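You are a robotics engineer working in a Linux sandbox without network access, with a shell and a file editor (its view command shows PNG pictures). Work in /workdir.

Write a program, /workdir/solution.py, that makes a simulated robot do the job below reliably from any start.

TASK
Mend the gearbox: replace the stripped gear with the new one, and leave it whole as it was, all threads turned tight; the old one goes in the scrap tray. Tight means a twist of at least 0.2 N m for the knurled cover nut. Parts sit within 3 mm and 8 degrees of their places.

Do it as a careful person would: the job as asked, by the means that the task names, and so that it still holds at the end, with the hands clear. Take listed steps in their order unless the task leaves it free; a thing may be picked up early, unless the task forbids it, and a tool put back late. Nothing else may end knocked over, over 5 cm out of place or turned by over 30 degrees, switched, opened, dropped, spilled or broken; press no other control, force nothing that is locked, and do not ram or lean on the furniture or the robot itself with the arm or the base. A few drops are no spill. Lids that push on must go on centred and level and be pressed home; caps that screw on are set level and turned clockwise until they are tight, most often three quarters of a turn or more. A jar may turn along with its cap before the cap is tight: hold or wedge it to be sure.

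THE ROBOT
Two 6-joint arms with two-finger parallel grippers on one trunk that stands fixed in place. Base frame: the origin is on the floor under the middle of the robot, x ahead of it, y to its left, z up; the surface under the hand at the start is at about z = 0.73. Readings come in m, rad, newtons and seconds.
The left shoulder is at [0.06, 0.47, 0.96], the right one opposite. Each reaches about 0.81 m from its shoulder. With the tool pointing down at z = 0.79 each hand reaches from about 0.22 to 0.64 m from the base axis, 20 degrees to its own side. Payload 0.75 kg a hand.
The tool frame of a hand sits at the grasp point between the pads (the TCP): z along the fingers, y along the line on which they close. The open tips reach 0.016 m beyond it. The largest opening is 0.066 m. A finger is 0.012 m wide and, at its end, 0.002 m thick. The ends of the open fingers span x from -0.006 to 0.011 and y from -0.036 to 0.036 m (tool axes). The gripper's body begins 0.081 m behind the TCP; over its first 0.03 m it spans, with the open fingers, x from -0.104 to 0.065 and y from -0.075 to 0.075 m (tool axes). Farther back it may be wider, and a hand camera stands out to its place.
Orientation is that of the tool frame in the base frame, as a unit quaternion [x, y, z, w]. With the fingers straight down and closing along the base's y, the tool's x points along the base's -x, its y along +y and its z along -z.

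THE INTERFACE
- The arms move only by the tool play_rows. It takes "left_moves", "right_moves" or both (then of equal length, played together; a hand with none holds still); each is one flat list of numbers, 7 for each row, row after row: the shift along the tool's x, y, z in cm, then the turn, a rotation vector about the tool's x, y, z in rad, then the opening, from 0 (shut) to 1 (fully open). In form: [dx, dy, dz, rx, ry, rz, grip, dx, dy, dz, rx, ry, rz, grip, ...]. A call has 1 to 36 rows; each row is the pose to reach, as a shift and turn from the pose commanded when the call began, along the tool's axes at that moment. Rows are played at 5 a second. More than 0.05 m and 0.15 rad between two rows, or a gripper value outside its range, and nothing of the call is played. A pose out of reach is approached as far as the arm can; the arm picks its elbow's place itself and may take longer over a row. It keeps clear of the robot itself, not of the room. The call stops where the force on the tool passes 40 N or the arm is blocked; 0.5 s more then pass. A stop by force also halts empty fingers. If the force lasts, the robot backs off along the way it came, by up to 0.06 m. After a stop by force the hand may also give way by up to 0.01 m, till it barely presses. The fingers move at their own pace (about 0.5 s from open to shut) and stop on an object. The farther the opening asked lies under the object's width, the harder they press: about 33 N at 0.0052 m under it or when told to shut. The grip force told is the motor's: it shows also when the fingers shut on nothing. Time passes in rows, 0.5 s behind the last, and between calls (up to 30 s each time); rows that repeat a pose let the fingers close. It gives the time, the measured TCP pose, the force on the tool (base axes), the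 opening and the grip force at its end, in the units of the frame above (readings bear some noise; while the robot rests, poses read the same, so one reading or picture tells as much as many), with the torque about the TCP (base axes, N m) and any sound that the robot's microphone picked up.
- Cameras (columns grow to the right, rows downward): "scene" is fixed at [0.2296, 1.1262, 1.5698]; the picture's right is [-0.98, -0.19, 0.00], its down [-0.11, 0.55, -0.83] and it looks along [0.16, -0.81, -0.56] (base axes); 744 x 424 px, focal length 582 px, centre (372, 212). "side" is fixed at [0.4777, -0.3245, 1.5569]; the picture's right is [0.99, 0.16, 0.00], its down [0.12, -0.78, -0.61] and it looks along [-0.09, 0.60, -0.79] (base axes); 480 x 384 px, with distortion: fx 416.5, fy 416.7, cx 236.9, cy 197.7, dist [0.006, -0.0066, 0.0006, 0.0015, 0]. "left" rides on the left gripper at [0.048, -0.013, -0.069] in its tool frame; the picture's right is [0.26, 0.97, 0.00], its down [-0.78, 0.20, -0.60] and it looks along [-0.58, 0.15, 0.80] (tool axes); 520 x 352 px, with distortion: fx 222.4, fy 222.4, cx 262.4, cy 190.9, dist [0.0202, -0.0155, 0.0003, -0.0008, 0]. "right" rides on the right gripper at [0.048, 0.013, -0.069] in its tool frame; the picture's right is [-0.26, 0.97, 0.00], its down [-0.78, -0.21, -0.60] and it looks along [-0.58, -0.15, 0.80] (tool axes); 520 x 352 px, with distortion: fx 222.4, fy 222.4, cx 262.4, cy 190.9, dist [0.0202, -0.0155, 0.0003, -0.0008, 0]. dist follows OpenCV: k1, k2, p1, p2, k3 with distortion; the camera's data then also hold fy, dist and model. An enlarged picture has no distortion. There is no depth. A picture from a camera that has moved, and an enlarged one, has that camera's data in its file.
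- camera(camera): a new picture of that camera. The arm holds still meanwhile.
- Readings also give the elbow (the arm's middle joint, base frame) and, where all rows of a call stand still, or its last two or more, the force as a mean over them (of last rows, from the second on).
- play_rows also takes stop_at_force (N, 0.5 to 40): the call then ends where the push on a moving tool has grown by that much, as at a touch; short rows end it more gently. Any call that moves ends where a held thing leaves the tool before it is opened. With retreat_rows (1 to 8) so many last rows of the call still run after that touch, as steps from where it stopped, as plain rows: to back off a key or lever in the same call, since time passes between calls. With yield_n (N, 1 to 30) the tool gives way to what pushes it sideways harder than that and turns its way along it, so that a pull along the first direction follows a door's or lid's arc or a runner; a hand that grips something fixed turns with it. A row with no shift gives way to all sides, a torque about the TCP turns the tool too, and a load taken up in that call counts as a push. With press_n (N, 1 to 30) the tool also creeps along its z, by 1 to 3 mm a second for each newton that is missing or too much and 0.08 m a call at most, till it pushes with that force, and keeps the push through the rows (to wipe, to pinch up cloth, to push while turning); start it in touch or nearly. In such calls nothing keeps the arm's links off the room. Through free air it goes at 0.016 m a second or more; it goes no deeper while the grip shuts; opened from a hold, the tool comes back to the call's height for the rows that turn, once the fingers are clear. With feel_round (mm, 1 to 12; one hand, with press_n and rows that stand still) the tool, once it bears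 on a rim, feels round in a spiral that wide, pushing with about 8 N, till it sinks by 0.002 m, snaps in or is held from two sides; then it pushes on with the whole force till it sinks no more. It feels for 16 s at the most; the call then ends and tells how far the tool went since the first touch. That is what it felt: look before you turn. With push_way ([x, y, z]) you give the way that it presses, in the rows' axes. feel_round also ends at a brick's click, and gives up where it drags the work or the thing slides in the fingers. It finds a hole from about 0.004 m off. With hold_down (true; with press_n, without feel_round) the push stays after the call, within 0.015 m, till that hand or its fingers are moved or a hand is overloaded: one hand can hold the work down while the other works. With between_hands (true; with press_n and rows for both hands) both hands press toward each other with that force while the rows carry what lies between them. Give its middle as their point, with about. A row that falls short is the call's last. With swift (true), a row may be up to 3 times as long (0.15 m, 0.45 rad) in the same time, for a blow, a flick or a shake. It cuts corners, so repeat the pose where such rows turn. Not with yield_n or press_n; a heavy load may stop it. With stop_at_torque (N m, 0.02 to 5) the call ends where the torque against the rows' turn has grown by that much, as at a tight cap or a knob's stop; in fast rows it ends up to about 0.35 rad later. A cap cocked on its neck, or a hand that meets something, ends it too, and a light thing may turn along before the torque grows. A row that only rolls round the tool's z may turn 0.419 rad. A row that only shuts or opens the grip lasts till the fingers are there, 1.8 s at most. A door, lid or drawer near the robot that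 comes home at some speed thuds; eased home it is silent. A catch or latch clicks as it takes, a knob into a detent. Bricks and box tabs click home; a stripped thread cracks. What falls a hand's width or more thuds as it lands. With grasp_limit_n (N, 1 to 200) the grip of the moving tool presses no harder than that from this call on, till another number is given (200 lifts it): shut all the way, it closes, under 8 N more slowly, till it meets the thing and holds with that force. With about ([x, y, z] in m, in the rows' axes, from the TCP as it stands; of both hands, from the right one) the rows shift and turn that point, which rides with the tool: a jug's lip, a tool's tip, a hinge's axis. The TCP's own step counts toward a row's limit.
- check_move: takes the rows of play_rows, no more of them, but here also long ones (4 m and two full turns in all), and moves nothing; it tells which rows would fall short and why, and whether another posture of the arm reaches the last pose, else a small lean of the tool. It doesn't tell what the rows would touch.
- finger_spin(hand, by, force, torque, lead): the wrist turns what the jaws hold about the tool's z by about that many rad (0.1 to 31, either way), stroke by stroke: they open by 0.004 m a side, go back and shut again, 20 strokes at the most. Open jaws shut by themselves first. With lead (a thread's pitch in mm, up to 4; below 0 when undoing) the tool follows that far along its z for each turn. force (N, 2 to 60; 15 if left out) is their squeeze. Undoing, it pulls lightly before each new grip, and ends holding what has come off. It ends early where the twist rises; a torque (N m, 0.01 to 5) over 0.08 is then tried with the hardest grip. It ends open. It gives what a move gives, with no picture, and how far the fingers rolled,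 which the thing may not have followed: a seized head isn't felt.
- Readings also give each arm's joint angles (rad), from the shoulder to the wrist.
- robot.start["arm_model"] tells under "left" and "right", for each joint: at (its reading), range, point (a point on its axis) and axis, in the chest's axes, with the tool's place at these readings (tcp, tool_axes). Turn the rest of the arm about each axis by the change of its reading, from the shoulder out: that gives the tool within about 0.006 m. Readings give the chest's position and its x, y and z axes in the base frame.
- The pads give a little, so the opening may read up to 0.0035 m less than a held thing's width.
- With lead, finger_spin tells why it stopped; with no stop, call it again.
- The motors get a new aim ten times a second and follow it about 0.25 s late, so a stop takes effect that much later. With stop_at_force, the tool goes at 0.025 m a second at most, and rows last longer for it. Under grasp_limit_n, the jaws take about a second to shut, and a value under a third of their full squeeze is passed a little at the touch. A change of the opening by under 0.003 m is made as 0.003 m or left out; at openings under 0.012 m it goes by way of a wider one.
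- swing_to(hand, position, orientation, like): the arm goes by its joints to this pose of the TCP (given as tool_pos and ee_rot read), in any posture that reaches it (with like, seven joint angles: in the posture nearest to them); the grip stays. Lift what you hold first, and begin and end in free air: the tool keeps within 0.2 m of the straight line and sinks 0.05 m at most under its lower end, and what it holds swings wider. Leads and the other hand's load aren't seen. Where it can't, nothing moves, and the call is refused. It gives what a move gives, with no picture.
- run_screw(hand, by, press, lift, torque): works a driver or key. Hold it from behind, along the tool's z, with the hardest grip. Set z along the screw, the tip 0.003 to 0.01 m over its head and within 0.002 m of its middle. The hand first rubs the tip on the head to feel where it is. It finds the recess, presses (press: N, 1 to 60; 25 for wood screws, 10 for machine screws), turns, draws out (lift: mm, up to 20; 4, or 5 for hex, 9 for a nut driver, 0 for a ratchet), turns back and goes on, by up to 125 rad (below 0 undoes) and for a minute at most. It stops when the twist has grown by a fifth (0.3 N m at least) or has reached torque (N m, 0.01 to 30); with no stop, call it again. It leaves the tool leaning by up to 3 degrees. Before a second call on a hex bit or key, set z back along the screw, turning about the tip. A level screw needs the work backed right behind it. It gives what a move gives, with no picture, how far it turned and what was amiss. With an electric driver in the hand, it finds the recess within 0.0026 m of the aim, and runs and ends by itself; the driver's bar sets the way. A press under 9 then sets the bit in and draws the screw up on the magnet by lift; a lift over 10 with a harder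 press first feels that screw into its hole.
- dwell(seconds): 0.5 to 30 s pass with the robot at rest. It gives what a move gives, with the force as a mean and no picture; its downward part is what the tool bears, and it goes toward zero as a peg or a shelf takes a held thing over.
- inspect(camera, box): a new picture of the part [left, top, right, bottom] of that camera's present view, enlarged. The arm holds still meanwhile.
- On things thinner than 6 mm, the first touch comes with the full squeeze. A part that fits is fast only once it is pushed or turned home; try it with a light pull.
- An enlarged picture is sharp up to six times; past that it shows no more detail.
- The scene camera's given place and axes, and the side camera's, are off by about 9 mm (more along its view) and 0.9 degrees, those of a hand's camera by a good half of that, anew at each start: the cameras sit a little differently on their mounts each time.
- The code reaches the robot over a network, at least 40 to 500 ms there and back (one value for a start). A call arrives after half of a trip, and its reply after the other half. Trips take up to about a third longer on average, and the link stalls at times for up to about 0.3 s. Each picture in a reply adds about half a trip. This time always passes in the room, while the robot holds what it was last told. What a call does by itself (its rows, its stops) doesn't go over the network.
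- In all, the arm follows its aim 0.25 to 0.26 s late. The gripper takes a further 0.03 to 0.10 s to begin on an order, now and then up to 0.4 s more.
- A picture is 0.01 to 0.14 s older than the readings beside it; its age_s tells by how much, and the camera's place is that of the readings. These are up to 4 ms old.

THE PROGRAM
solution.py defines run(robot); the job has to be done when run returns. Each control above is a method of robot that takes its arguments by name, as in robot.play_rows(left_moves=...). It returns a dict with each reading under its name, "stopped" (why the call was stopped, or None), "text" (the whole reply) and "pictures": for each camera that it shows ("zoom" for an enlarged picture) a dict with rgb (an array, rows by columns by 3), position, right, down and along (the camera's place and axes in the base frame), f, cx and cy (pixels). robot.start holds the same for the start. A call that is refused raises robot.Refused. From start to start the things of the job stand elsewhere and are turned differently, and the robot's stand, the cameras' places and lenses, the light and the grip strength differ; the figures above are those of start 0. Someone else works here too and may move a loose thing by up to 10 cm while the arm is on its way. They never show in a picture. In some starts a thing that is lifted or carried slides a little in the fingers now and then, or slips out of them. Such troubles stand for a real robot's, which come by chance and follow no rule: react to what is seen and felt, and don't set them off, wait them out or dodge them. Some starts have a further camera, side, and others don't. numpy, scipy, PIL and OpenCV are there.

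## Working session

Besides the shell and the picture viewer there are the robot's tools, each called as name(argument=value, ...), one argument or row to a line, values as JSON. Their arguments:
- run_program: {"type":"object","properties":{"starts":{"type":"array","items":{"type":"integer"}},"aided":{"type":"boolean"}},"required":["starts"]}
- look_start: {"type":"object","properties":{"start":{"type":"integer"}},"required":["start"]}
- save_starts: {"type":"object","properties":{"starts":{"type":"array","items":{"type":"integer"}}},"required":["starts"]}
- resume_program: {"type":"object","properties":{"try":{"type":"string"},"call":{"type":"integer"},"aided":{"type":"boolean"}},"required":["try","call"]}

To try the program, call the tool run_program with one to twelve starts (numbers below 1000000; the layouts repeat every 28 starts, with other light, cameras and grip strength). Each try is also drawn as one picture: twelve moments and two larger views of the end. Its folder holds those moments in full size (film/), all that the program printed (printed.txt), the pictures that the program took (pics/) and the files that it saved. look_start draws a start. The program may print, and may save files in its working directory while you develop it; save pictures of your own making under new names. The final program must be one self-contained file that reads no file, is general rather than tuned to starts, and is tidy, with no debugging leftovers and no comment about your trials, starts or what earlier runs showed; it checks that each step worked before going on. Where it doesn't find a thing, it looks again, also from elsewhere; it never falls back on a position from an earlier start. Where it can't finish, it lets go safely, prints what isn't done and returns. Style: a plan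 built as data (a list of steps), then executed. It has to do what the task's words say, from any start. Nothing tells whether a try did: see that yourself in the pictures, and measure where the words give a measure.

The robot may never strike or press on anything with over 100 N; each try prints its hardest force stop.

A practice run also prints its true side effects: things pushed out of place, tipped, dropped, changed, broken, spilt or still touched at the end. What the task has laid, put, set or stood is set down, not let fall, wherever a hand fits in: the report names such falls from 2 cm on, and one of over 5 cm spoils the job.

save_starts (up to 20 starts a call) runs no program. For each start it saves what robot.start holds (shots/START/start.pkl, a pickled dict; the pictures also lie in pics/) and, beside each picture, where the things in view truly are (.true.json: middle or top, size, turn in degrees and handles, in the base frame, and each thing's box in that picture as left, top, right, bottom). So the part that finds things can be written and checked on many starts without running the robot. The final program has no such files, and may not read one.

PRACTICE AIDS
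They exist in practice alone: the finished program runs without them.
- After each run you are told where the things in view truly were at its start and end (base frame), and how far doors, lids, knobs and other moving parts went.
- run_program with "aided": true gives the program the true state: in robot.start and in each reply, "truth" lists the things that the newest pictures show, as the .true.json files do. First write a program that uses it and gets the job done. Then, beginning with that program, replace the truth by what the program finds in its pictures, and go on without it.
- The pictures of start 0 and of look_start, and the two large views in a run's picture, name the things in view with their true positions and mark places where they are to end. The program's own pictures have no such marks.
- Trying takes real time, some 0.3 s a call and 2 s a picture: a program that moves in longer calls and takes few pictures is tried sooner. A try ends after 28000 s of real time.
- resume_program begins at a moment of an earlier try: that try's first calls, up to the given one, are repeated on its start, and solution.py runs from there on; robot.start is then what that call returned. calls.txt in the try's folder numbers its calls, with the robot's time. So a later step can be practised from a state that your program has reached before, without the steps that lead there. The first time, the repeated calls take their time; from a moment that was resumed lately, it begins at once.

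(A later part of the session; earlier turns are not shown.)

```bash
cd /workdir && ls && wc -l src/* && cat mk.sh && cat src/x11.py 2>/dev/null || cat x11.py
```

```text
__pycache__
dev
e1.py
e2.py
e3.py
ed.py
hy.sh
lg.sh
lib.py
mk.sh
mkfinal.py
mock.py
mock2.py
mont.py
pics
runs
shots
sm.sh
smoke.py
solution.py
src
start0
starts.txt
t1.py
t10.py
t11.py
t12.py
t13.py
t14.py
t15.py
t16.py
t17.py
t18.py
t19.py
t2.py
t20.py
t21.py
t22.py
t23.py
t24.py
t25.py
t26.py
t27.py
t28.py
t29.py
t3.py
t30.py
t31.py
t32.py
t33.py
t34.py
t35.py
t36.py
t37.py
t38.py
t39.py
t4.py
t40.py
t5.py
t6.py
t7.py
t8.py
t9.py
v
    81 src/a_geometry.py
    92 src/b_shape.py
   128 src/c_parts.py
   135 src/d_view.py
   339 src/e_arm.py
   176 src/f_things.py
   275 src/g_bench.py
   115 src/h_route.py
   394 src/i_job.py
    35 src/x0.py
    89 src/x1.py
    37 src/x10.py
    62 src/x11.py
    43 src/x12.py
    55 src/x2.py
    14 src/x3.py
    54 src/x4.py
    27 src/x5.py
    45 src/x6.py
    23 src/x7.py
    10 src/x8.py
    17 src/x9.py
    62 src/y_dbg.py
    26 src/z_full.py
  2334 total
#!/bin/bash
cd /workdir/src; cat a_geometry.py b_shape.py c_parts.py d_view.py e_arm.py f_things.py g_bench.py h_route.py i_job.py y_dbg.py ${1:-z_full.py} > ../solution.py; python3 -m py_compile ../solution.py
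_print=print
def print(*a): P('PRINT',*a); TR('gear','nut','scrap tray'); _print(f'[{len(LOG)+OFFSET[0]}]',*[str(x)[:110] for x in a])
def STEP(job,k,what):
    P('==== step',k,what,'t',getattr(SPY[0],'last',{}).get('t') if LOG else 0); snap(str(k),(job,k)); TR('housing')
def trace(cls,name,fmt):
    f=getattr(cls,name)
    def g(*a,**k):
        r=f(*a,**k); P(fmt(r,*a,**k)); return r
    setattr(cls,name,g)
def lean(h): return f'lean {np.round(turn_vector(h.lean)/DEG,1)} rise {h.rise*1e3:.1f}'
def gripstr(G): return f'{np.round(G[:3,3]*1e3,1)} tiltxy {np.round(np.degrees(np.arcsin(G[:2,2])),1)}'
trace(Hand,'carry',lambda r,h,T,*a,**k:f' carry z {(T[2,3]-BOARD_Z)*1e3:.1f} err {np.round((h.load.pose-T)[:3,3]*1e3,1)} tilt {tilt(h.load.pose)/DEG:.1f} gap {h.gap:.1f}')
trace(Hand,'check_load',lambda r,h:f' grip {gripstr(h.load.grip)}')
trace(Hand,'look',lambda r,h,*a,**k:f'   {h.side} {lean(h)}')
trace(Hand,'true_up',lambda r,h,*a:f' flange {show(h.flange)}')
trace(Job,'close_on',lambda r,j,h,p,f:f' closed {h.gap:.1f} at {gripstr(inv(h.tool)@p.pose)}')
trace(Job,'best_grasp',lambda r,j,p,pl:f'GRASP {p.name} {r[0].side} {show(p.pose@r[1])}')
trace(Job,'best_stop',lambda r,j,h,pl:f'STOP {r[0]} {show(r[1])}')
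trace(Hand,'twist',lambda r,h,c,s,a,*x,**k:f' twist {a} tz {r[h.side+"_ft_torque"][2]} bear {x[1:]} push {h.push} roll {h.q[5]:.2f} gap {h.gap:.1f}')
trace(Hand,'circle',lambda r,h,T,rad:f' CIRCLE {rad} z {(h.load.pose[2,3]-BOARD_Z)*1e3:.1f} err {np.round((h.tool-T)[:3,3]*1e3,1)}')
trace(Hand,'settle',lambda r,h,T,**k:f' settled {np.round((h.tool-T)[:3,3]*1e3,1)}')
trace(Job,'is_off',lambda r,j,h:f' off {r}')
def work(robot):
    if os.path.exists('/workdir/resume.txt') and robot.start['t']>0:
        job,k=unsnap(open('/workdir/resume.txt').read().strip()); execute(job,k)
    else: execute(Job(robot))

TN={'nut':'knurled cover nut','cover':'gear cover'}
def drops(job):
    rng=np.random.default_rng(len(LOG)); done=[]
    for name in ('new gear','output gear','nut','cover'):
        part=job.parts[name]
        for k in range(3):
            try:
                job.pick(part,*job.best_grasp(part,'seat')); hand=job.holder
                stop,T=job.best_stop(hand,'seat')
                if stop!='seat':
                    job.set_down(hand,stop,T); continue
                line=[flat(*(part.pose[:2,3]-T[:2,3])*s)@T for s in np.linspace(0,1,200)]
                line=[L for L in line if job.housing.distance(L[:3,3])<.8*part.size[1]/2*MM and aside(L,T)>.008]
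                L=line[rng.integers(len(line))]
                job.travel(hand,raised(L,100-job.height(L))@inv(part.grip))
                at=part.pose; hand.load=None; hand.jaws(OPEN); part.place=None
                hand.go(raised(hand.tool,20)); hand.view()
            except Trouble as e:
                P('PRINT exp',e); job.recover(); continue
            t=SPY[0].truth[TN.get(name,name)]; c=np.array(t['centre']); H=job.housing.pose
            _print(name,'from',np.round(apply(inv(H),at[:3,3])*1e3),'to',np.round(apply(inv(H),c)*1e3),'tilt',t['tilt'])
            P('DROP',name,np.round(apply(inv(H),at[:3,3])*1e3),np.round(apply(inv(H),c)*1e3),t['tilt'])
            if t['tilt']<4 and abs(t['foot_top_z'][0]-.742)<.003:
                part.pose=flat(*c[:2],BOARD_Z,np.radians(t['yaw'])); part.place='board'; continue
            if c[2]<.7: break
            part.pose=at; snap(name.split()[0],(job,0))
            for a in heading(H)+np.arange(4)*np.pi/2:
                G=pose(down(a),(*(at[:2,3]-.06*np.array([np.cos(a),np.sin(a)])),BOARD_Z+.15))
                if G[0,3]<.27 or hand.posture(hand.as_read(G)) is None or hand.slack(G[None])[0][0]<.005: continue
                job.travel(hand,G); job.see(hand,job.housing,ROUGHLY)
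                DBG('tumble '+name,hand,hand.view(np.array([[*at[:2,3],z] for z in (.742,.80)]),.075),None,at,0)
                DBG('near '+name,hand,hand.view(c+np.array([[0,0,-.02],[0,0,.02]]),part.size[0]*.6*MM),None,at,0)
            job.unknown.append(Thing('x',(60,60,70),pose=flat(*c[:2],BOARD_Z)))
            break
PLAN[9:]=[('drops',drops)]
```

```bash
cd /workdir && cat src/f_things.py src/g_bench.py
```

```text
# ---------------------------------------------------------------- the things, and how they are spotted from afar

TILTS = np.array([0, 10, -10, 20, -20, 28, -28, -36, 36]) * DEG
LEANING, UPTURNED = 54 * DEG, 136 * DEG


def slanted(angle):
    """A middle gear that stands on its rim, its axis tipped toward x by this angle; the wheel is over the origin."""
    height = 25.6 * np.sin(angle) + 4 * abs(np.cos(angle))
    return pose(turn([0, angle, 0]), height * MM * UP) @ flat(z=-4 * MM, yaw=7.5 * DEG)


@dataclass
class Cue:
    """An outline with more of a colour inside than outside; with power 2, also the other way round.

    A slope of that colour counts where it is more than grain times the usual one.
    """
    colour: tuple
    power: int = 1
    grain: float = 5

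    def edges(self, view, grid):
        """The colour's slope on this level grid, as complex numbers of length 1 at most, and where it is seen."""
        pixels = view.project(grid)
        seen = view.shows(pixels)
        tint = cv2.GaussianBlur(view.tint(self.colour), (0, 0), 0.8)
        tint = cv2.GaussianBlur(view.sample(tint, pixels), (0, 0), 0.8)
        slope = (cv2.Sobel(tint, cv2.CV_32F, 1, 0) + 1j * cv2.Sobel(tint, cv2.CV_32F, 0, 1)) / 8
        grain = self.grain * max(8e-4, np.median(np.abs(slope[seen]))) if seen.any() else 1
        strength = np.abs(slope) ** 2 / (np.abs(slope) ** 2 + grain ** 2)
        return seen * strength * np.exp(1j * self.power * np.angle(slope)), seen

    def field(self, views, grid):
        """The mean of its edges in these views, as a picture with two channels."""
        edges, seen = zip(*(self.edges(view, grid) for view in views))
        mean = sum(edges) / np.maximum(sum(seen), 1)
        return cv2.GaussianBlur(np.dstack([mean.real, mean.imag]).astype(np.float32), (0, 0), 1.2)

    def stencil(self, points, normals, pad):
        """What its field is like round an outline, whose points (in cells) and normals are complex numbers."""
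        stencil, inward = np.zeros((2 * pad + 1, 2 * pad + 1, 2), np.float32), (-normals) ** self.power / len(points)
        cells = np.round(np.c_[points.imag, points.real]).astype(int) + pad
        np.add.at(stencil, tuple(cells.T), np.c_[inward.real, inward.imag])
        return stencil


RED, BLUE, TAN, LIGHT = Cue((1, -0.5, -0.5)), Cue((-1, 0, 1)), Cue((1, 0, -1)), Cue((0.2, 0.2, 0.2))
CONTRAST, TAN_RIM, FAINTLY_DARK = Cue(LIGHT.colour, 2), Cue(TAN.colour, 2, 2), Cue((-1, -1, -1), 1, 2)
GLASSY = Cue((-1, 1, 0.5), 1, 2)


@dataclass(eq=False)
class Thing:
    """Sizes are in mm. Its outline, at the height level, stands out by its cues.

    A fit of its shape has to score more than enough. With silhouette, the shape is only the outline of the first
    cue's colour. It also fits fairly well when shifted lengthwise by one of the lookalikes.
    """
    name: str
    size: tuple
    level: float = 0
    cues: tuple = ()
    shape: Shape = None
    silhouette: bool = False
    enough: float = 0.45
    lookalikes: tuple = ()
    pose: np.ndarray = None
    askew: bool = False

    @property
    def round(self):
        return self.size[0] == self.size[1]

    @property
    def turns(self):
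        """The turns about its axis that a fit starts from."""
        if self.round:
            return wrap(np.arange(0, self.shape.period - 1e-6, 3 * DEG), self.shape.period)
        return wrap(np.arange(0, 180, 6) * DEG, np.pi) if self.silhouette else np.array([0, -4, 4, -8, 8, -12, 12]) * DEG

    def distance(self, points):
        """How far these points lie from it."""
        local, half = apply(inv(self.pose), points), np.array(self.size) * MM / 2
        beyond = np.maximum(np.abs(local - (0, 0, half[2])) - half, 0)
        if self.round:
            return np.hypot(np.maximum(np.hypot(local[..., 0], local[..., 1]) - half[0], 0), beyond[..., 2])
        return np.linalg.norm(beyond, axis=-1)

    def spot(self, views, centre, reach, height=0, under=()):
        """Its likeliest poses at this height, within reach (m) of centre and under these points, with scores up to 1."""
        cell = np.clip(self.size[0] / 20, 1.5, 4) * MM
        pad = int(np.hypot(*self.size[:2]) / 2 * MM / cell) + 2
        steps = np.arange(-int(reach / cell) - pad, int(reach / cell) + pad + 1) * cell
        xs, ys = np.meshgrid(centre[0] + steps, centre[1] + steps)
        grid = np.dstack([xs, ys, 0 * xs + BOARD_Z + (height + self.level) * MM])
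        fields = [cue.field(views, grid) for cue in self.cues]
        rim, (a, b) = Shape(), np.array(self.size[:2]) / 2
        rim.rim(circle(a - 1) if self.round else rectangle(a, b), 0, one_sided=True, step=1)
        yaws, scores = [0] if self.round else np.linspace(0, np.pi, int(1.6 * pad), endpoint=False), []
        for yaw in yaws:
            points, normals = (rim.edges[:, k:k + 2] @ (1, 1j) * np.exp(1j * yaw) for k in (0, 6))
            score = np.mean([cv2.matchTemplate(field, cue.stencil(points / cell, normals, pad), cv2.TM_CCORR)
                             for cue, field in zip(self.cues, fields)], 0)
            for x, y, _ in under:
                local = (xs - x + 1j * (ys - y))[pad:-pad, pad:-pad] * np.exp(-1j * yaw) / MM
                score *= (np.abs(local.real) < a - 20) & (np.abs(local.imag) < b - 20)
            scores.append(score)
        best, which = np.max(scores, 0), np.argmax(scores, 0)
        peaks = sorted(np.argwhere(best >= cv2.dilate(best, np.ones((pad, pad)))), key=lambda at: -best[tuple(at)])
        return [(flat(xs[0, j + pad], ys[i + pad, 0], BOARD_Z + height * MM, yaws[which[i, j]]), best[i, j])
                for i, j in peaks[:20]]


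@dataclass(eq=False)
class Part(Thing):
    """A part of the gearbox. It is held at the height hold, where it is neck wide, with the force squeeze.

    On the housing it sits at shaft, with its foot at the height seat; on its way down it may catch at the gates.
    Its place is 'seat', 'shaft' (on it, but not home), 'board', 'tray', 'hand', or None while that is not known.
    A gear that has tumbled and lies askew is held across its wheel instead.
    """
    slot: str = 'middle'
    hold: float = 24.4
    neck: float = 14
    squeeze: float = 12
    shaft: float = 0
    seat: float = 37
    gates: tuple = (MIDDLE_TIP, TEETH_TOP)
    clear: bool = False
    place: str = 'seat'
    grip: np.ndarray = None

    @property
    def width(self):
        return self.size[0] if self.askew else self.neck

    @property
    def spins(self):
        """The turns about its axis that make no difference to where it is and how it can be held."""
        return np.array([flat(yaw=k * 30 * DEG) for k in range(12 if self.round and not self.askew else 1)])

    @property
    def wheel(self):
        """The level frame in the middle of an askew gear's wheel, with x toward where its axis points."""
        return flat(*apply(self.pose, 4 * MM * UP), np.arctan2(self.pose[1, 2], self.pose[0, 2]))

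    @property
    def grasps(self):
        """The poses of the tool that hold it, in its own frame."""
        if self.askew:
            return inv(self.pose) @ self.wheel @ np.array([pose(turn([0, a, 0]) @ down(yaw)) @ flat(*-PAD)
                                                           for a in TILTS for yaw in (np.pi, 0)])
        return np.array([pose(down(yaw) @ turn([0, a, 0]), (self.hold + 5 * abs(np.sin(a))) * MM * UP) @ flat(*-PAD)
                         for a in TILTS for yaw in ([0] if self.round else [0, np.pi])])

    @property
    def rests(self):
        """The poses in which it can come to rest after a fall, over a point of the board."""
        level = [flat(z=height * MM, yaw=a) for height in (0, DECK) for a in self.turns]
        return level + [flat(yaw=a) @ slanted(angle) for a in np.arange(0, 360, 6) * DEG
                        for angle in (LEANING, UPTURNED) if self.slot == 'middle']


def gearbox_parts():
    gear = dict(size=(51, 51, 26), level=8)
    return [Part('nut', (26, 26, 15), 15, (RED,), nut_shape(),
                 slot='nut', hold=10.5, neck=26, squeeze=HARDEST, seat=78, gates=(MIDDLE_TIP,)),
            Part('cover', (148, 38, 8), 8, (GLASSY,), cover_shape(), enough=0.42, lookalikes=(-SHAFT_X, SHAFT_X),
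                 slot='cover', hold=6.5, neck=38, seat=64, gates=(MIDDLE_TIP, SIDE_TIP), clear=True),
            Part('output gear', (51, 51, 26), 17.5, (BLUE,), output_gear_shape(),
                 slot='output', shaft=SHAFT_X, gates=(SIDE_TIP, TEETH_TOP)),
            Part('stripped gear', **gear, cues=(TAN,), shape=middle_gear_shape(), enough=0.38),
            Part('new gear', **gear, cues=(LIGHT,), shape=middle_gear_shape(), place='board')]


# ---------------------------------------------------------------- knowing where things are

ON_HOUSING = ('seat', 'shaft')
WORK_MIDDLE, WORK_REACH = (0.40, 0.05), 0.45
ROUGHLY = 0.035
TRUNK_FRONT, NEAREST = 0.17, 0.29


class Bench:
    """The hands and the things on the board: where they are, and how to get about between them."""

    def __init__(self, robot):
        self.hands = [Hand(robot, side) for side in ('left', 'right')]
        self.parts = {part.name: part for part in gearbox_parts()}
        self.board = Thing('board', (640, 320, 0), -2, (TAN_RIM, FAINTLY_DARK))
        self.behind = Thing('things behind the board', (900, 200, 300))
        self.tray = Thing('scrap tray', (85, 110, 22), 12, (RED,), tray_shape(), silhouette=True, enough=0.6)
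        self.housing = Thing('housing', (152, 70, 87), 36, (CONTRAST,), enough=0.47)
        self.pinion = Thing('motor pinion', (27, 27, 26), shape=motor_pinion_shape())
        self.missing, self.unknown, self.absences = set(), [], []

    @property
    def holder(self):
        return next((hand for hand in self.hands if hand.load), None)

    @property
    def mounted(self):
        return [part for part in self.parts.values() if part.place in ON_HOUSING]

    def obstacles(self, but=()):
        things = [self.housing, self.tray, self.behind, *self.unknown]
        things += [part for part in self.parts.values() if part.place == 'board']
        return [thing for thing in things if thing.pose is not None and thing not in but]

    def on_shaft(self, part, height, yaw=0.0):
        return self.housing.pose @ flat(part.shaft * MM, 0, height * MM, yaw)

    def on_seat(self, part):
        return self.on_shaft(part, NUT_HOME if part.slot == 'nut' else part.seat)

    def height(self, T):
        return (T[2, 3] - BOARD_Z) / MM

    def travel(self, hand, goal):
        """Take the hand to goal, up and over what stands between, once the other one is out of its way."""
        for other in self.hands:
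            if other is not hand and aside(other.tool, other.home) > 0.04:
                self.cross(other, other.home)
        self.cross(hand, goal)

    def cross(self, hand, goal):
        start, load = hand.tool, hand.load
        points = apply(load.grip, load.shape.points) if load else np.array([(0, y, 0.017) for y in (-0.04, 0.04)])
        hang = max(-(points @ T[2, :3]).min() + 0.03 * (np.pi - tilt(T)) for T in (start, goal))
        width = max(np.linalg.norm(points[:, :2], axis=1).max(), 0.06) + 0.015
        track = np.linspace(start[:3, 3], goal[:3, 3], 30) * (1, 1, 0) + BOARD_Z * UP
        tops = [thing.size[2] for thing in self.obstacles([self.behind]) if thing.distance(track).min() < width]
        level = BOARD_Z + (max(tops + [10]) + 13) * MM + hang
        if aside(start, goal) > 5 * MM or apart(start, goal)[1] > 0.15:
            if start[2, 3] < level - 4 * MM:
                hand.go(flat(z=level - start[2, 3]) @ start, 0.015, free=False)
            if goal[2, 3] < level - 4 * MM:
                hand.go(flat(z=level - goal[2, 3]) @ goal, 0.03)
        hand.go(goal, 0.03)

    def find(self, hand, thing, reach, guess, turns=None):
        """The pose of a thing within reach (m) of guess, or None."""
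        self.housing.shape = housing_shape(tuple(part.slot for part in self.mounted))
        if thing.askew:
            return hand.sight(thing, [guess], reach, 5 * MM, 0.08)
        return hand.look(thing, levelled(guess), reach, turns)

    def note(self, thing, T):
        """Note where a thing is now. It keeps its ends, and the housing takes its parts along."""
        last = thing.pose
        if last is not None and not thing.round and abs(wrap(heading(T) - heading(last))) > np.pi / 2:
            T = T @ flat(yaw=np.pi)
        thing.pose = T
        for part in self.mounted if thing is self.housing else ():
            part.pose = self.on_seat(part) if last is None else T @ inv(last) @ part.pose

    def see(self, hand, thing, reach):
        """Look for a thing within reach (m) of where it was, and note where it is now."""
        T = self.find(hand, thing, reach, thing.pose)
        if T is not None:
            self.note(thing, T)
        return T is not None

    def expect(self, hand, thing, reach=ROUGHLY):
        """As see, for a thing that has to be there."""
        if not self.see(hand, thing, reach):
            self.missing.add(thing)
            self.absences.append((thing, thing.pose))
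            raise Trouble(f'the {thing.name} is not where it was')

    def overhead(self, hand, x, y, height, yaw):
        """A pose of the hand over this point; close to the trunk, it stays farther out and looks back."""
        back = np.clip(NEAREST - x, 0, 0.1)
        return hand.within_reach(pose(turn([0, 4 * back, 0]) @ down(yaw), (max(x, NEAREST), y, BOARD_Z + height)))

    def go_over(self, T):
        """Bring the nearer hand over this place, and give that hand."""
        hand = min(self.hands, key=lambda hand: aside(T, pose(p=hand.pivots[1])))
        way = T[:3, 3] - hand.pivots[1]
        hand.jaws(OPEN)
        self.travel(hand, self.overhead(hand, *T[:2, 3], 0.16, np.arctan2(way[1], way[0])))
        return hand

    def look_closer(self, thing):
        """Look at a thing from near by, and give the hand that did."""
        hand = self.go_over(thing.pose)
        self.expect(hand, thing)
        return hand

    def vantages(self, hand):
        """Poses from which the hand sees its side of the board."""
        return [pose(turn([0, -pitch, 0]) @ down(0), (0.27, y * hand.outward, 1.01))
                for y in (0.15, 0.01, 0.33) for pitch in (0.1, 0.45)]

    def stations(self):
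        """The hands and poses to search from, beginning over the place where a missing thing was."""
        last = next((thing.pose[:2, 3] for thing in self.missing if thing.pose is not None), None)
        side = 1 if last is None else last[1]
        hands = sorted(self.hands, key=lambda hand: -hand.outward * side)
        if last is not None:
            yield hands[0], self.overhead(hands[0], last[0] - 0.09, last[1], 0.25, 0)
        yield from ((hand, T) for k in (0, 2, 4) for hand in hands for T in self.vantages(hand)[k:k + 2])

    def search(self):
        """Look over the board from one place after another till nothing is missing."""
        for hand, vantage in self.stations():
            hand.jaws(OPEN)
            self.travel(hand, vantage)
            view = hand.view()
            for thing in self.obstacles([self.behind, self.tray, *self.unknown, *self.missing]):
                view.block(apply(thing.pose, np.vstack([thing.shape.points, thing.shape.points * (1, 1, 0)])))
            DBG('wide', hand, view, None, flat(), 0)
            for thing in sorted(self.missing, key=lambda thing: -thing.size[0]):
                if self.recognise(hand, view, thing):
                    self.missing.remove(thing)
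                    if isinstance(thing, Part):
                        thing.place = 'board'
            if not self.missing:
                return
        self.absences.clear()
        self.missing -= {thing for thing in self.missing if thing.round and self.find_tumbled(thing)}
        if self.missing:
            raise Trouble('not found: ' + ', '.join(thing.name for thing in self.missing))

    def off_board(self, T):
        return 0 if self.board.pose is None else self.board.distance(np.r_[T[:2, 3], BOARD_Z])

    def can_stand(self, thing, T):
        """Whether a missing thing can be at T: by the board, within no other, and not looked for there twice in vain."""
        free = all(other.distance(np.r_[T[:2, 3], BOARD_Z]) > 0 for other in self.obstacles(self.missing))
        in_vain = sum(other is thing and aside(T, place) < 0.02 for other, place in self.absences)
        return free and in_vain < 2 and self.off_board(T) < 0.06

    def recognise(self, hand, view, thing):
        """Try the likeliest places of a thing in a wide view, each with a closer look."""
        guesses, turns, last = thing.spot([view], WORK_MIDDLE, WORK_REACH), None, thing.pose
        if last is not None:
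            guesses.sort(key=lambda guess: 0.5 * aside(guess[0], last) + 3 * self.off_board(guess[0]) - guess[1])
        if thing is self.housing:
            nut, turns = self.parts['nut'], np.arange(0, np.pi, 5 * DEG)
            if nut.place in ON_HOUSING:
                guesses = nut.spot([view], WORK_MIDDLE, WORK_REACH, NUT_HOME)[:3] + guesses[:2]
        guesses = [flat(*T[:2, 3], BOARD_Z, heading(T)) for T, score in guesses if score > 0.25]
        for guess in [T for T in guesses if self.can_stand(thing, T)][:6]:
            T = self.find(hand, thing, 0.025, guess, turns)
            view.eye = hand.eye
            if T is not None and self.can_stand(thing, T):
                if view.shows(view.project(apply(T, thing.shape.points))[None]).mean() > 0.55:
                    self.note(thing, T)
                    return True
        return False

    def square_up(self):
        """Correct the nearer hand's heading, so that the housing is in the same place from near and from afar."""
        hand = self.look_closer(self.housing)
        near = self.housing.pose
        self.travel(hand, min(self.vantages(hand)[::2], key=lambda T: abs(aside(T, near) - 0.2)))
        if self.see(hand, self.housing, ROUGHLY):
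            seen, true = ((T - hand.tool)[:2, 3] @ (1, 1j) for T in (self.housing.pose, near))
            hand.lean = turn([0, 0, np.angle(true / seen)]) @ hand.lean
        return hand

    def find_board(self):
        """Find the outline of the board, on which the housing, the tray and the new gear stand."""
        hand, views = self.square_up(), []
        for vantage in self.vantages(hand):
            self.travel(hand, vantage)
            self.see(hand, self.housing, ROUGHLY)
            views.append(hand.view())
            DBG('board', hand, views[-1], None, flat(), 0)
        under = [thing.pose[:3, 3] for thing in self.obstacles([self.behind])]
        T, score = self.board.spot(views, self.housing.pose[:2, 3], 0.16, under=under)[0]
        P('  fit boards', f'q={score:.2f}', show(T))
        if score < 0.1:
            raise Trouble('not found: the board')
        self.board.pose = T @ flat(yaw=np.pi * (T[0, 1] < 0))
        self.behind.pose = self.board.pose @ flat(y=0.33)

    def over_housing(self, part):
        """Bring the better placed hand over the part's shaft, its camera looking across the housing."""
        above = self.on_shaft(part, 125)[:3, 3]
        tools = np.array([pose(down(heading(self.housing.pose) + a), above) for a in (np.pi / 2, -np.pi / 2)])
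        hand = max(self.hands, key=lambda hand: hand.slack(tools)[0][0])
        hand.jaws(OPEN)
        self.travel(hand, tools[np.abs(hand.slack(tools)[1]).argmin()])
        return hand

    def tell_ends_apart(self):
        """With the cover off, turn the housing's frame so that the blue output gear is at its front end."""
        hand = self.over_housing(self.parts['nut'])
        self.expect(hand, self.housing)
        ring = np.c_[circle(16), np.full(48, 55)] * MM
        rings = np.array([apply(self.housing.pose @ flat(x * MM), ring) for x in (SHAFT_X, -SHAFT_X)])
        view = hand.view(np.vstack(rings), 5 * MM)
        pixels = view.project(rings)
        tints = np.ma.array(view.sample(view.tint(BLUE.colour), pixels), mask=~view.shows(pixels))
        front, back = np.ma.median(tints, 1).filled(np.nan)
        P('blueness', front, back)
        if not abs(front - back) > 0.25:
            raise Trouble('the output gear does not stand out by its colour')
        if back > front:
            for thing in (self.housing, self.parts['cover']):
                thing.pose = thing.pose @ flat(yaw=np.pi)
            for part in self.mounted:
                part.pose = self.on_seat(part)

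    def find_on_shaft(self, hand, part):
        """With the hand over the housing: whether the part is on its shaft, and if so, how far down."""
        self.expect(hand, self.housing)
        yaw = heading(inv(self.housing.pose) @ part.pose)
        heights = (NUT_HOME, 75, part.seat) if part.slot == 'nut' else (part.seat, part.gates[-1])
        T = hand.sight(part, [self.on_shaft(part, height, yaw) for height in heights], 3 * MM, 2 * MM, 0.03)
        if T is None or aside(T, self.on_shaft(part, 0)) > 3 * MM:
            part.place = None
            return False
        part.pose, part.place = T, 'seat' if self.height(T) < part.seat + 2.5 else 'shaft'
        return True

    def find_dropped(self, part):
        """Whether a part that got lost over its shaft or over the tray lies there."""
        if aside(part.pose, self.on_shaft(part, 0)) < 0.05:
            return self.find_on_shaft(self.over_housing(part), part)
        if aside(part.pose, self.tray.pose) < 0.07 and all(other.place != 'tray' for other in self.parts.values()):
            T = self.find(self.look_closer(self.tray), part, ROUGHLY, raised(self.tray.pose, TRAY_FLOOR))
            if T is not None and aside(T, self.tray.pose) < 0.045:
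                part.pose, part.place = T, 'tray'
                return True
        return False

    def find_tumbled(self, part):
        """Look closely, patch by patch round where a part was last, for it lying in any of its rests."""
        if part.pose is None or self.housing in self.missing:
            return False
        patches = [flat(*part.pose[:2, 3] + (x, y), BOARD_Z) for x in (0, 0.07, -0.07) for y in (0, 0.07, -0.07)]
        others = [other for other in self.parts.values() if other is not part and other.pose is not None]
        for patch in sorted(patches, key=lambda patch: aside(patch, part.pose)):
            if self.off_board(patch) > 0.04:
                continue
            hand = self.go_over(patch)
            self.see(hand, self.housing, ROUGHLY)
            T = hand.sight(part, patch @ np.array(part.rests), 0.04, 6 * MM, 0.12, turns=[0], margin=0.05)
            if T is not None and all(aside(T, other.pose) > 0.025 for other in others):
                part.askew = tilt(T) > 25 * DEG
                on_deck = not part.askew and self.height(T) > DECK / 2
                part.pose = T if part.askew else flat(*T[:2, 3], BOARD_Z + on_deck * DECK * MM, heading(T))
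                part.place = 'shaft' if on_deck else 'board'
                return True
        return False
```

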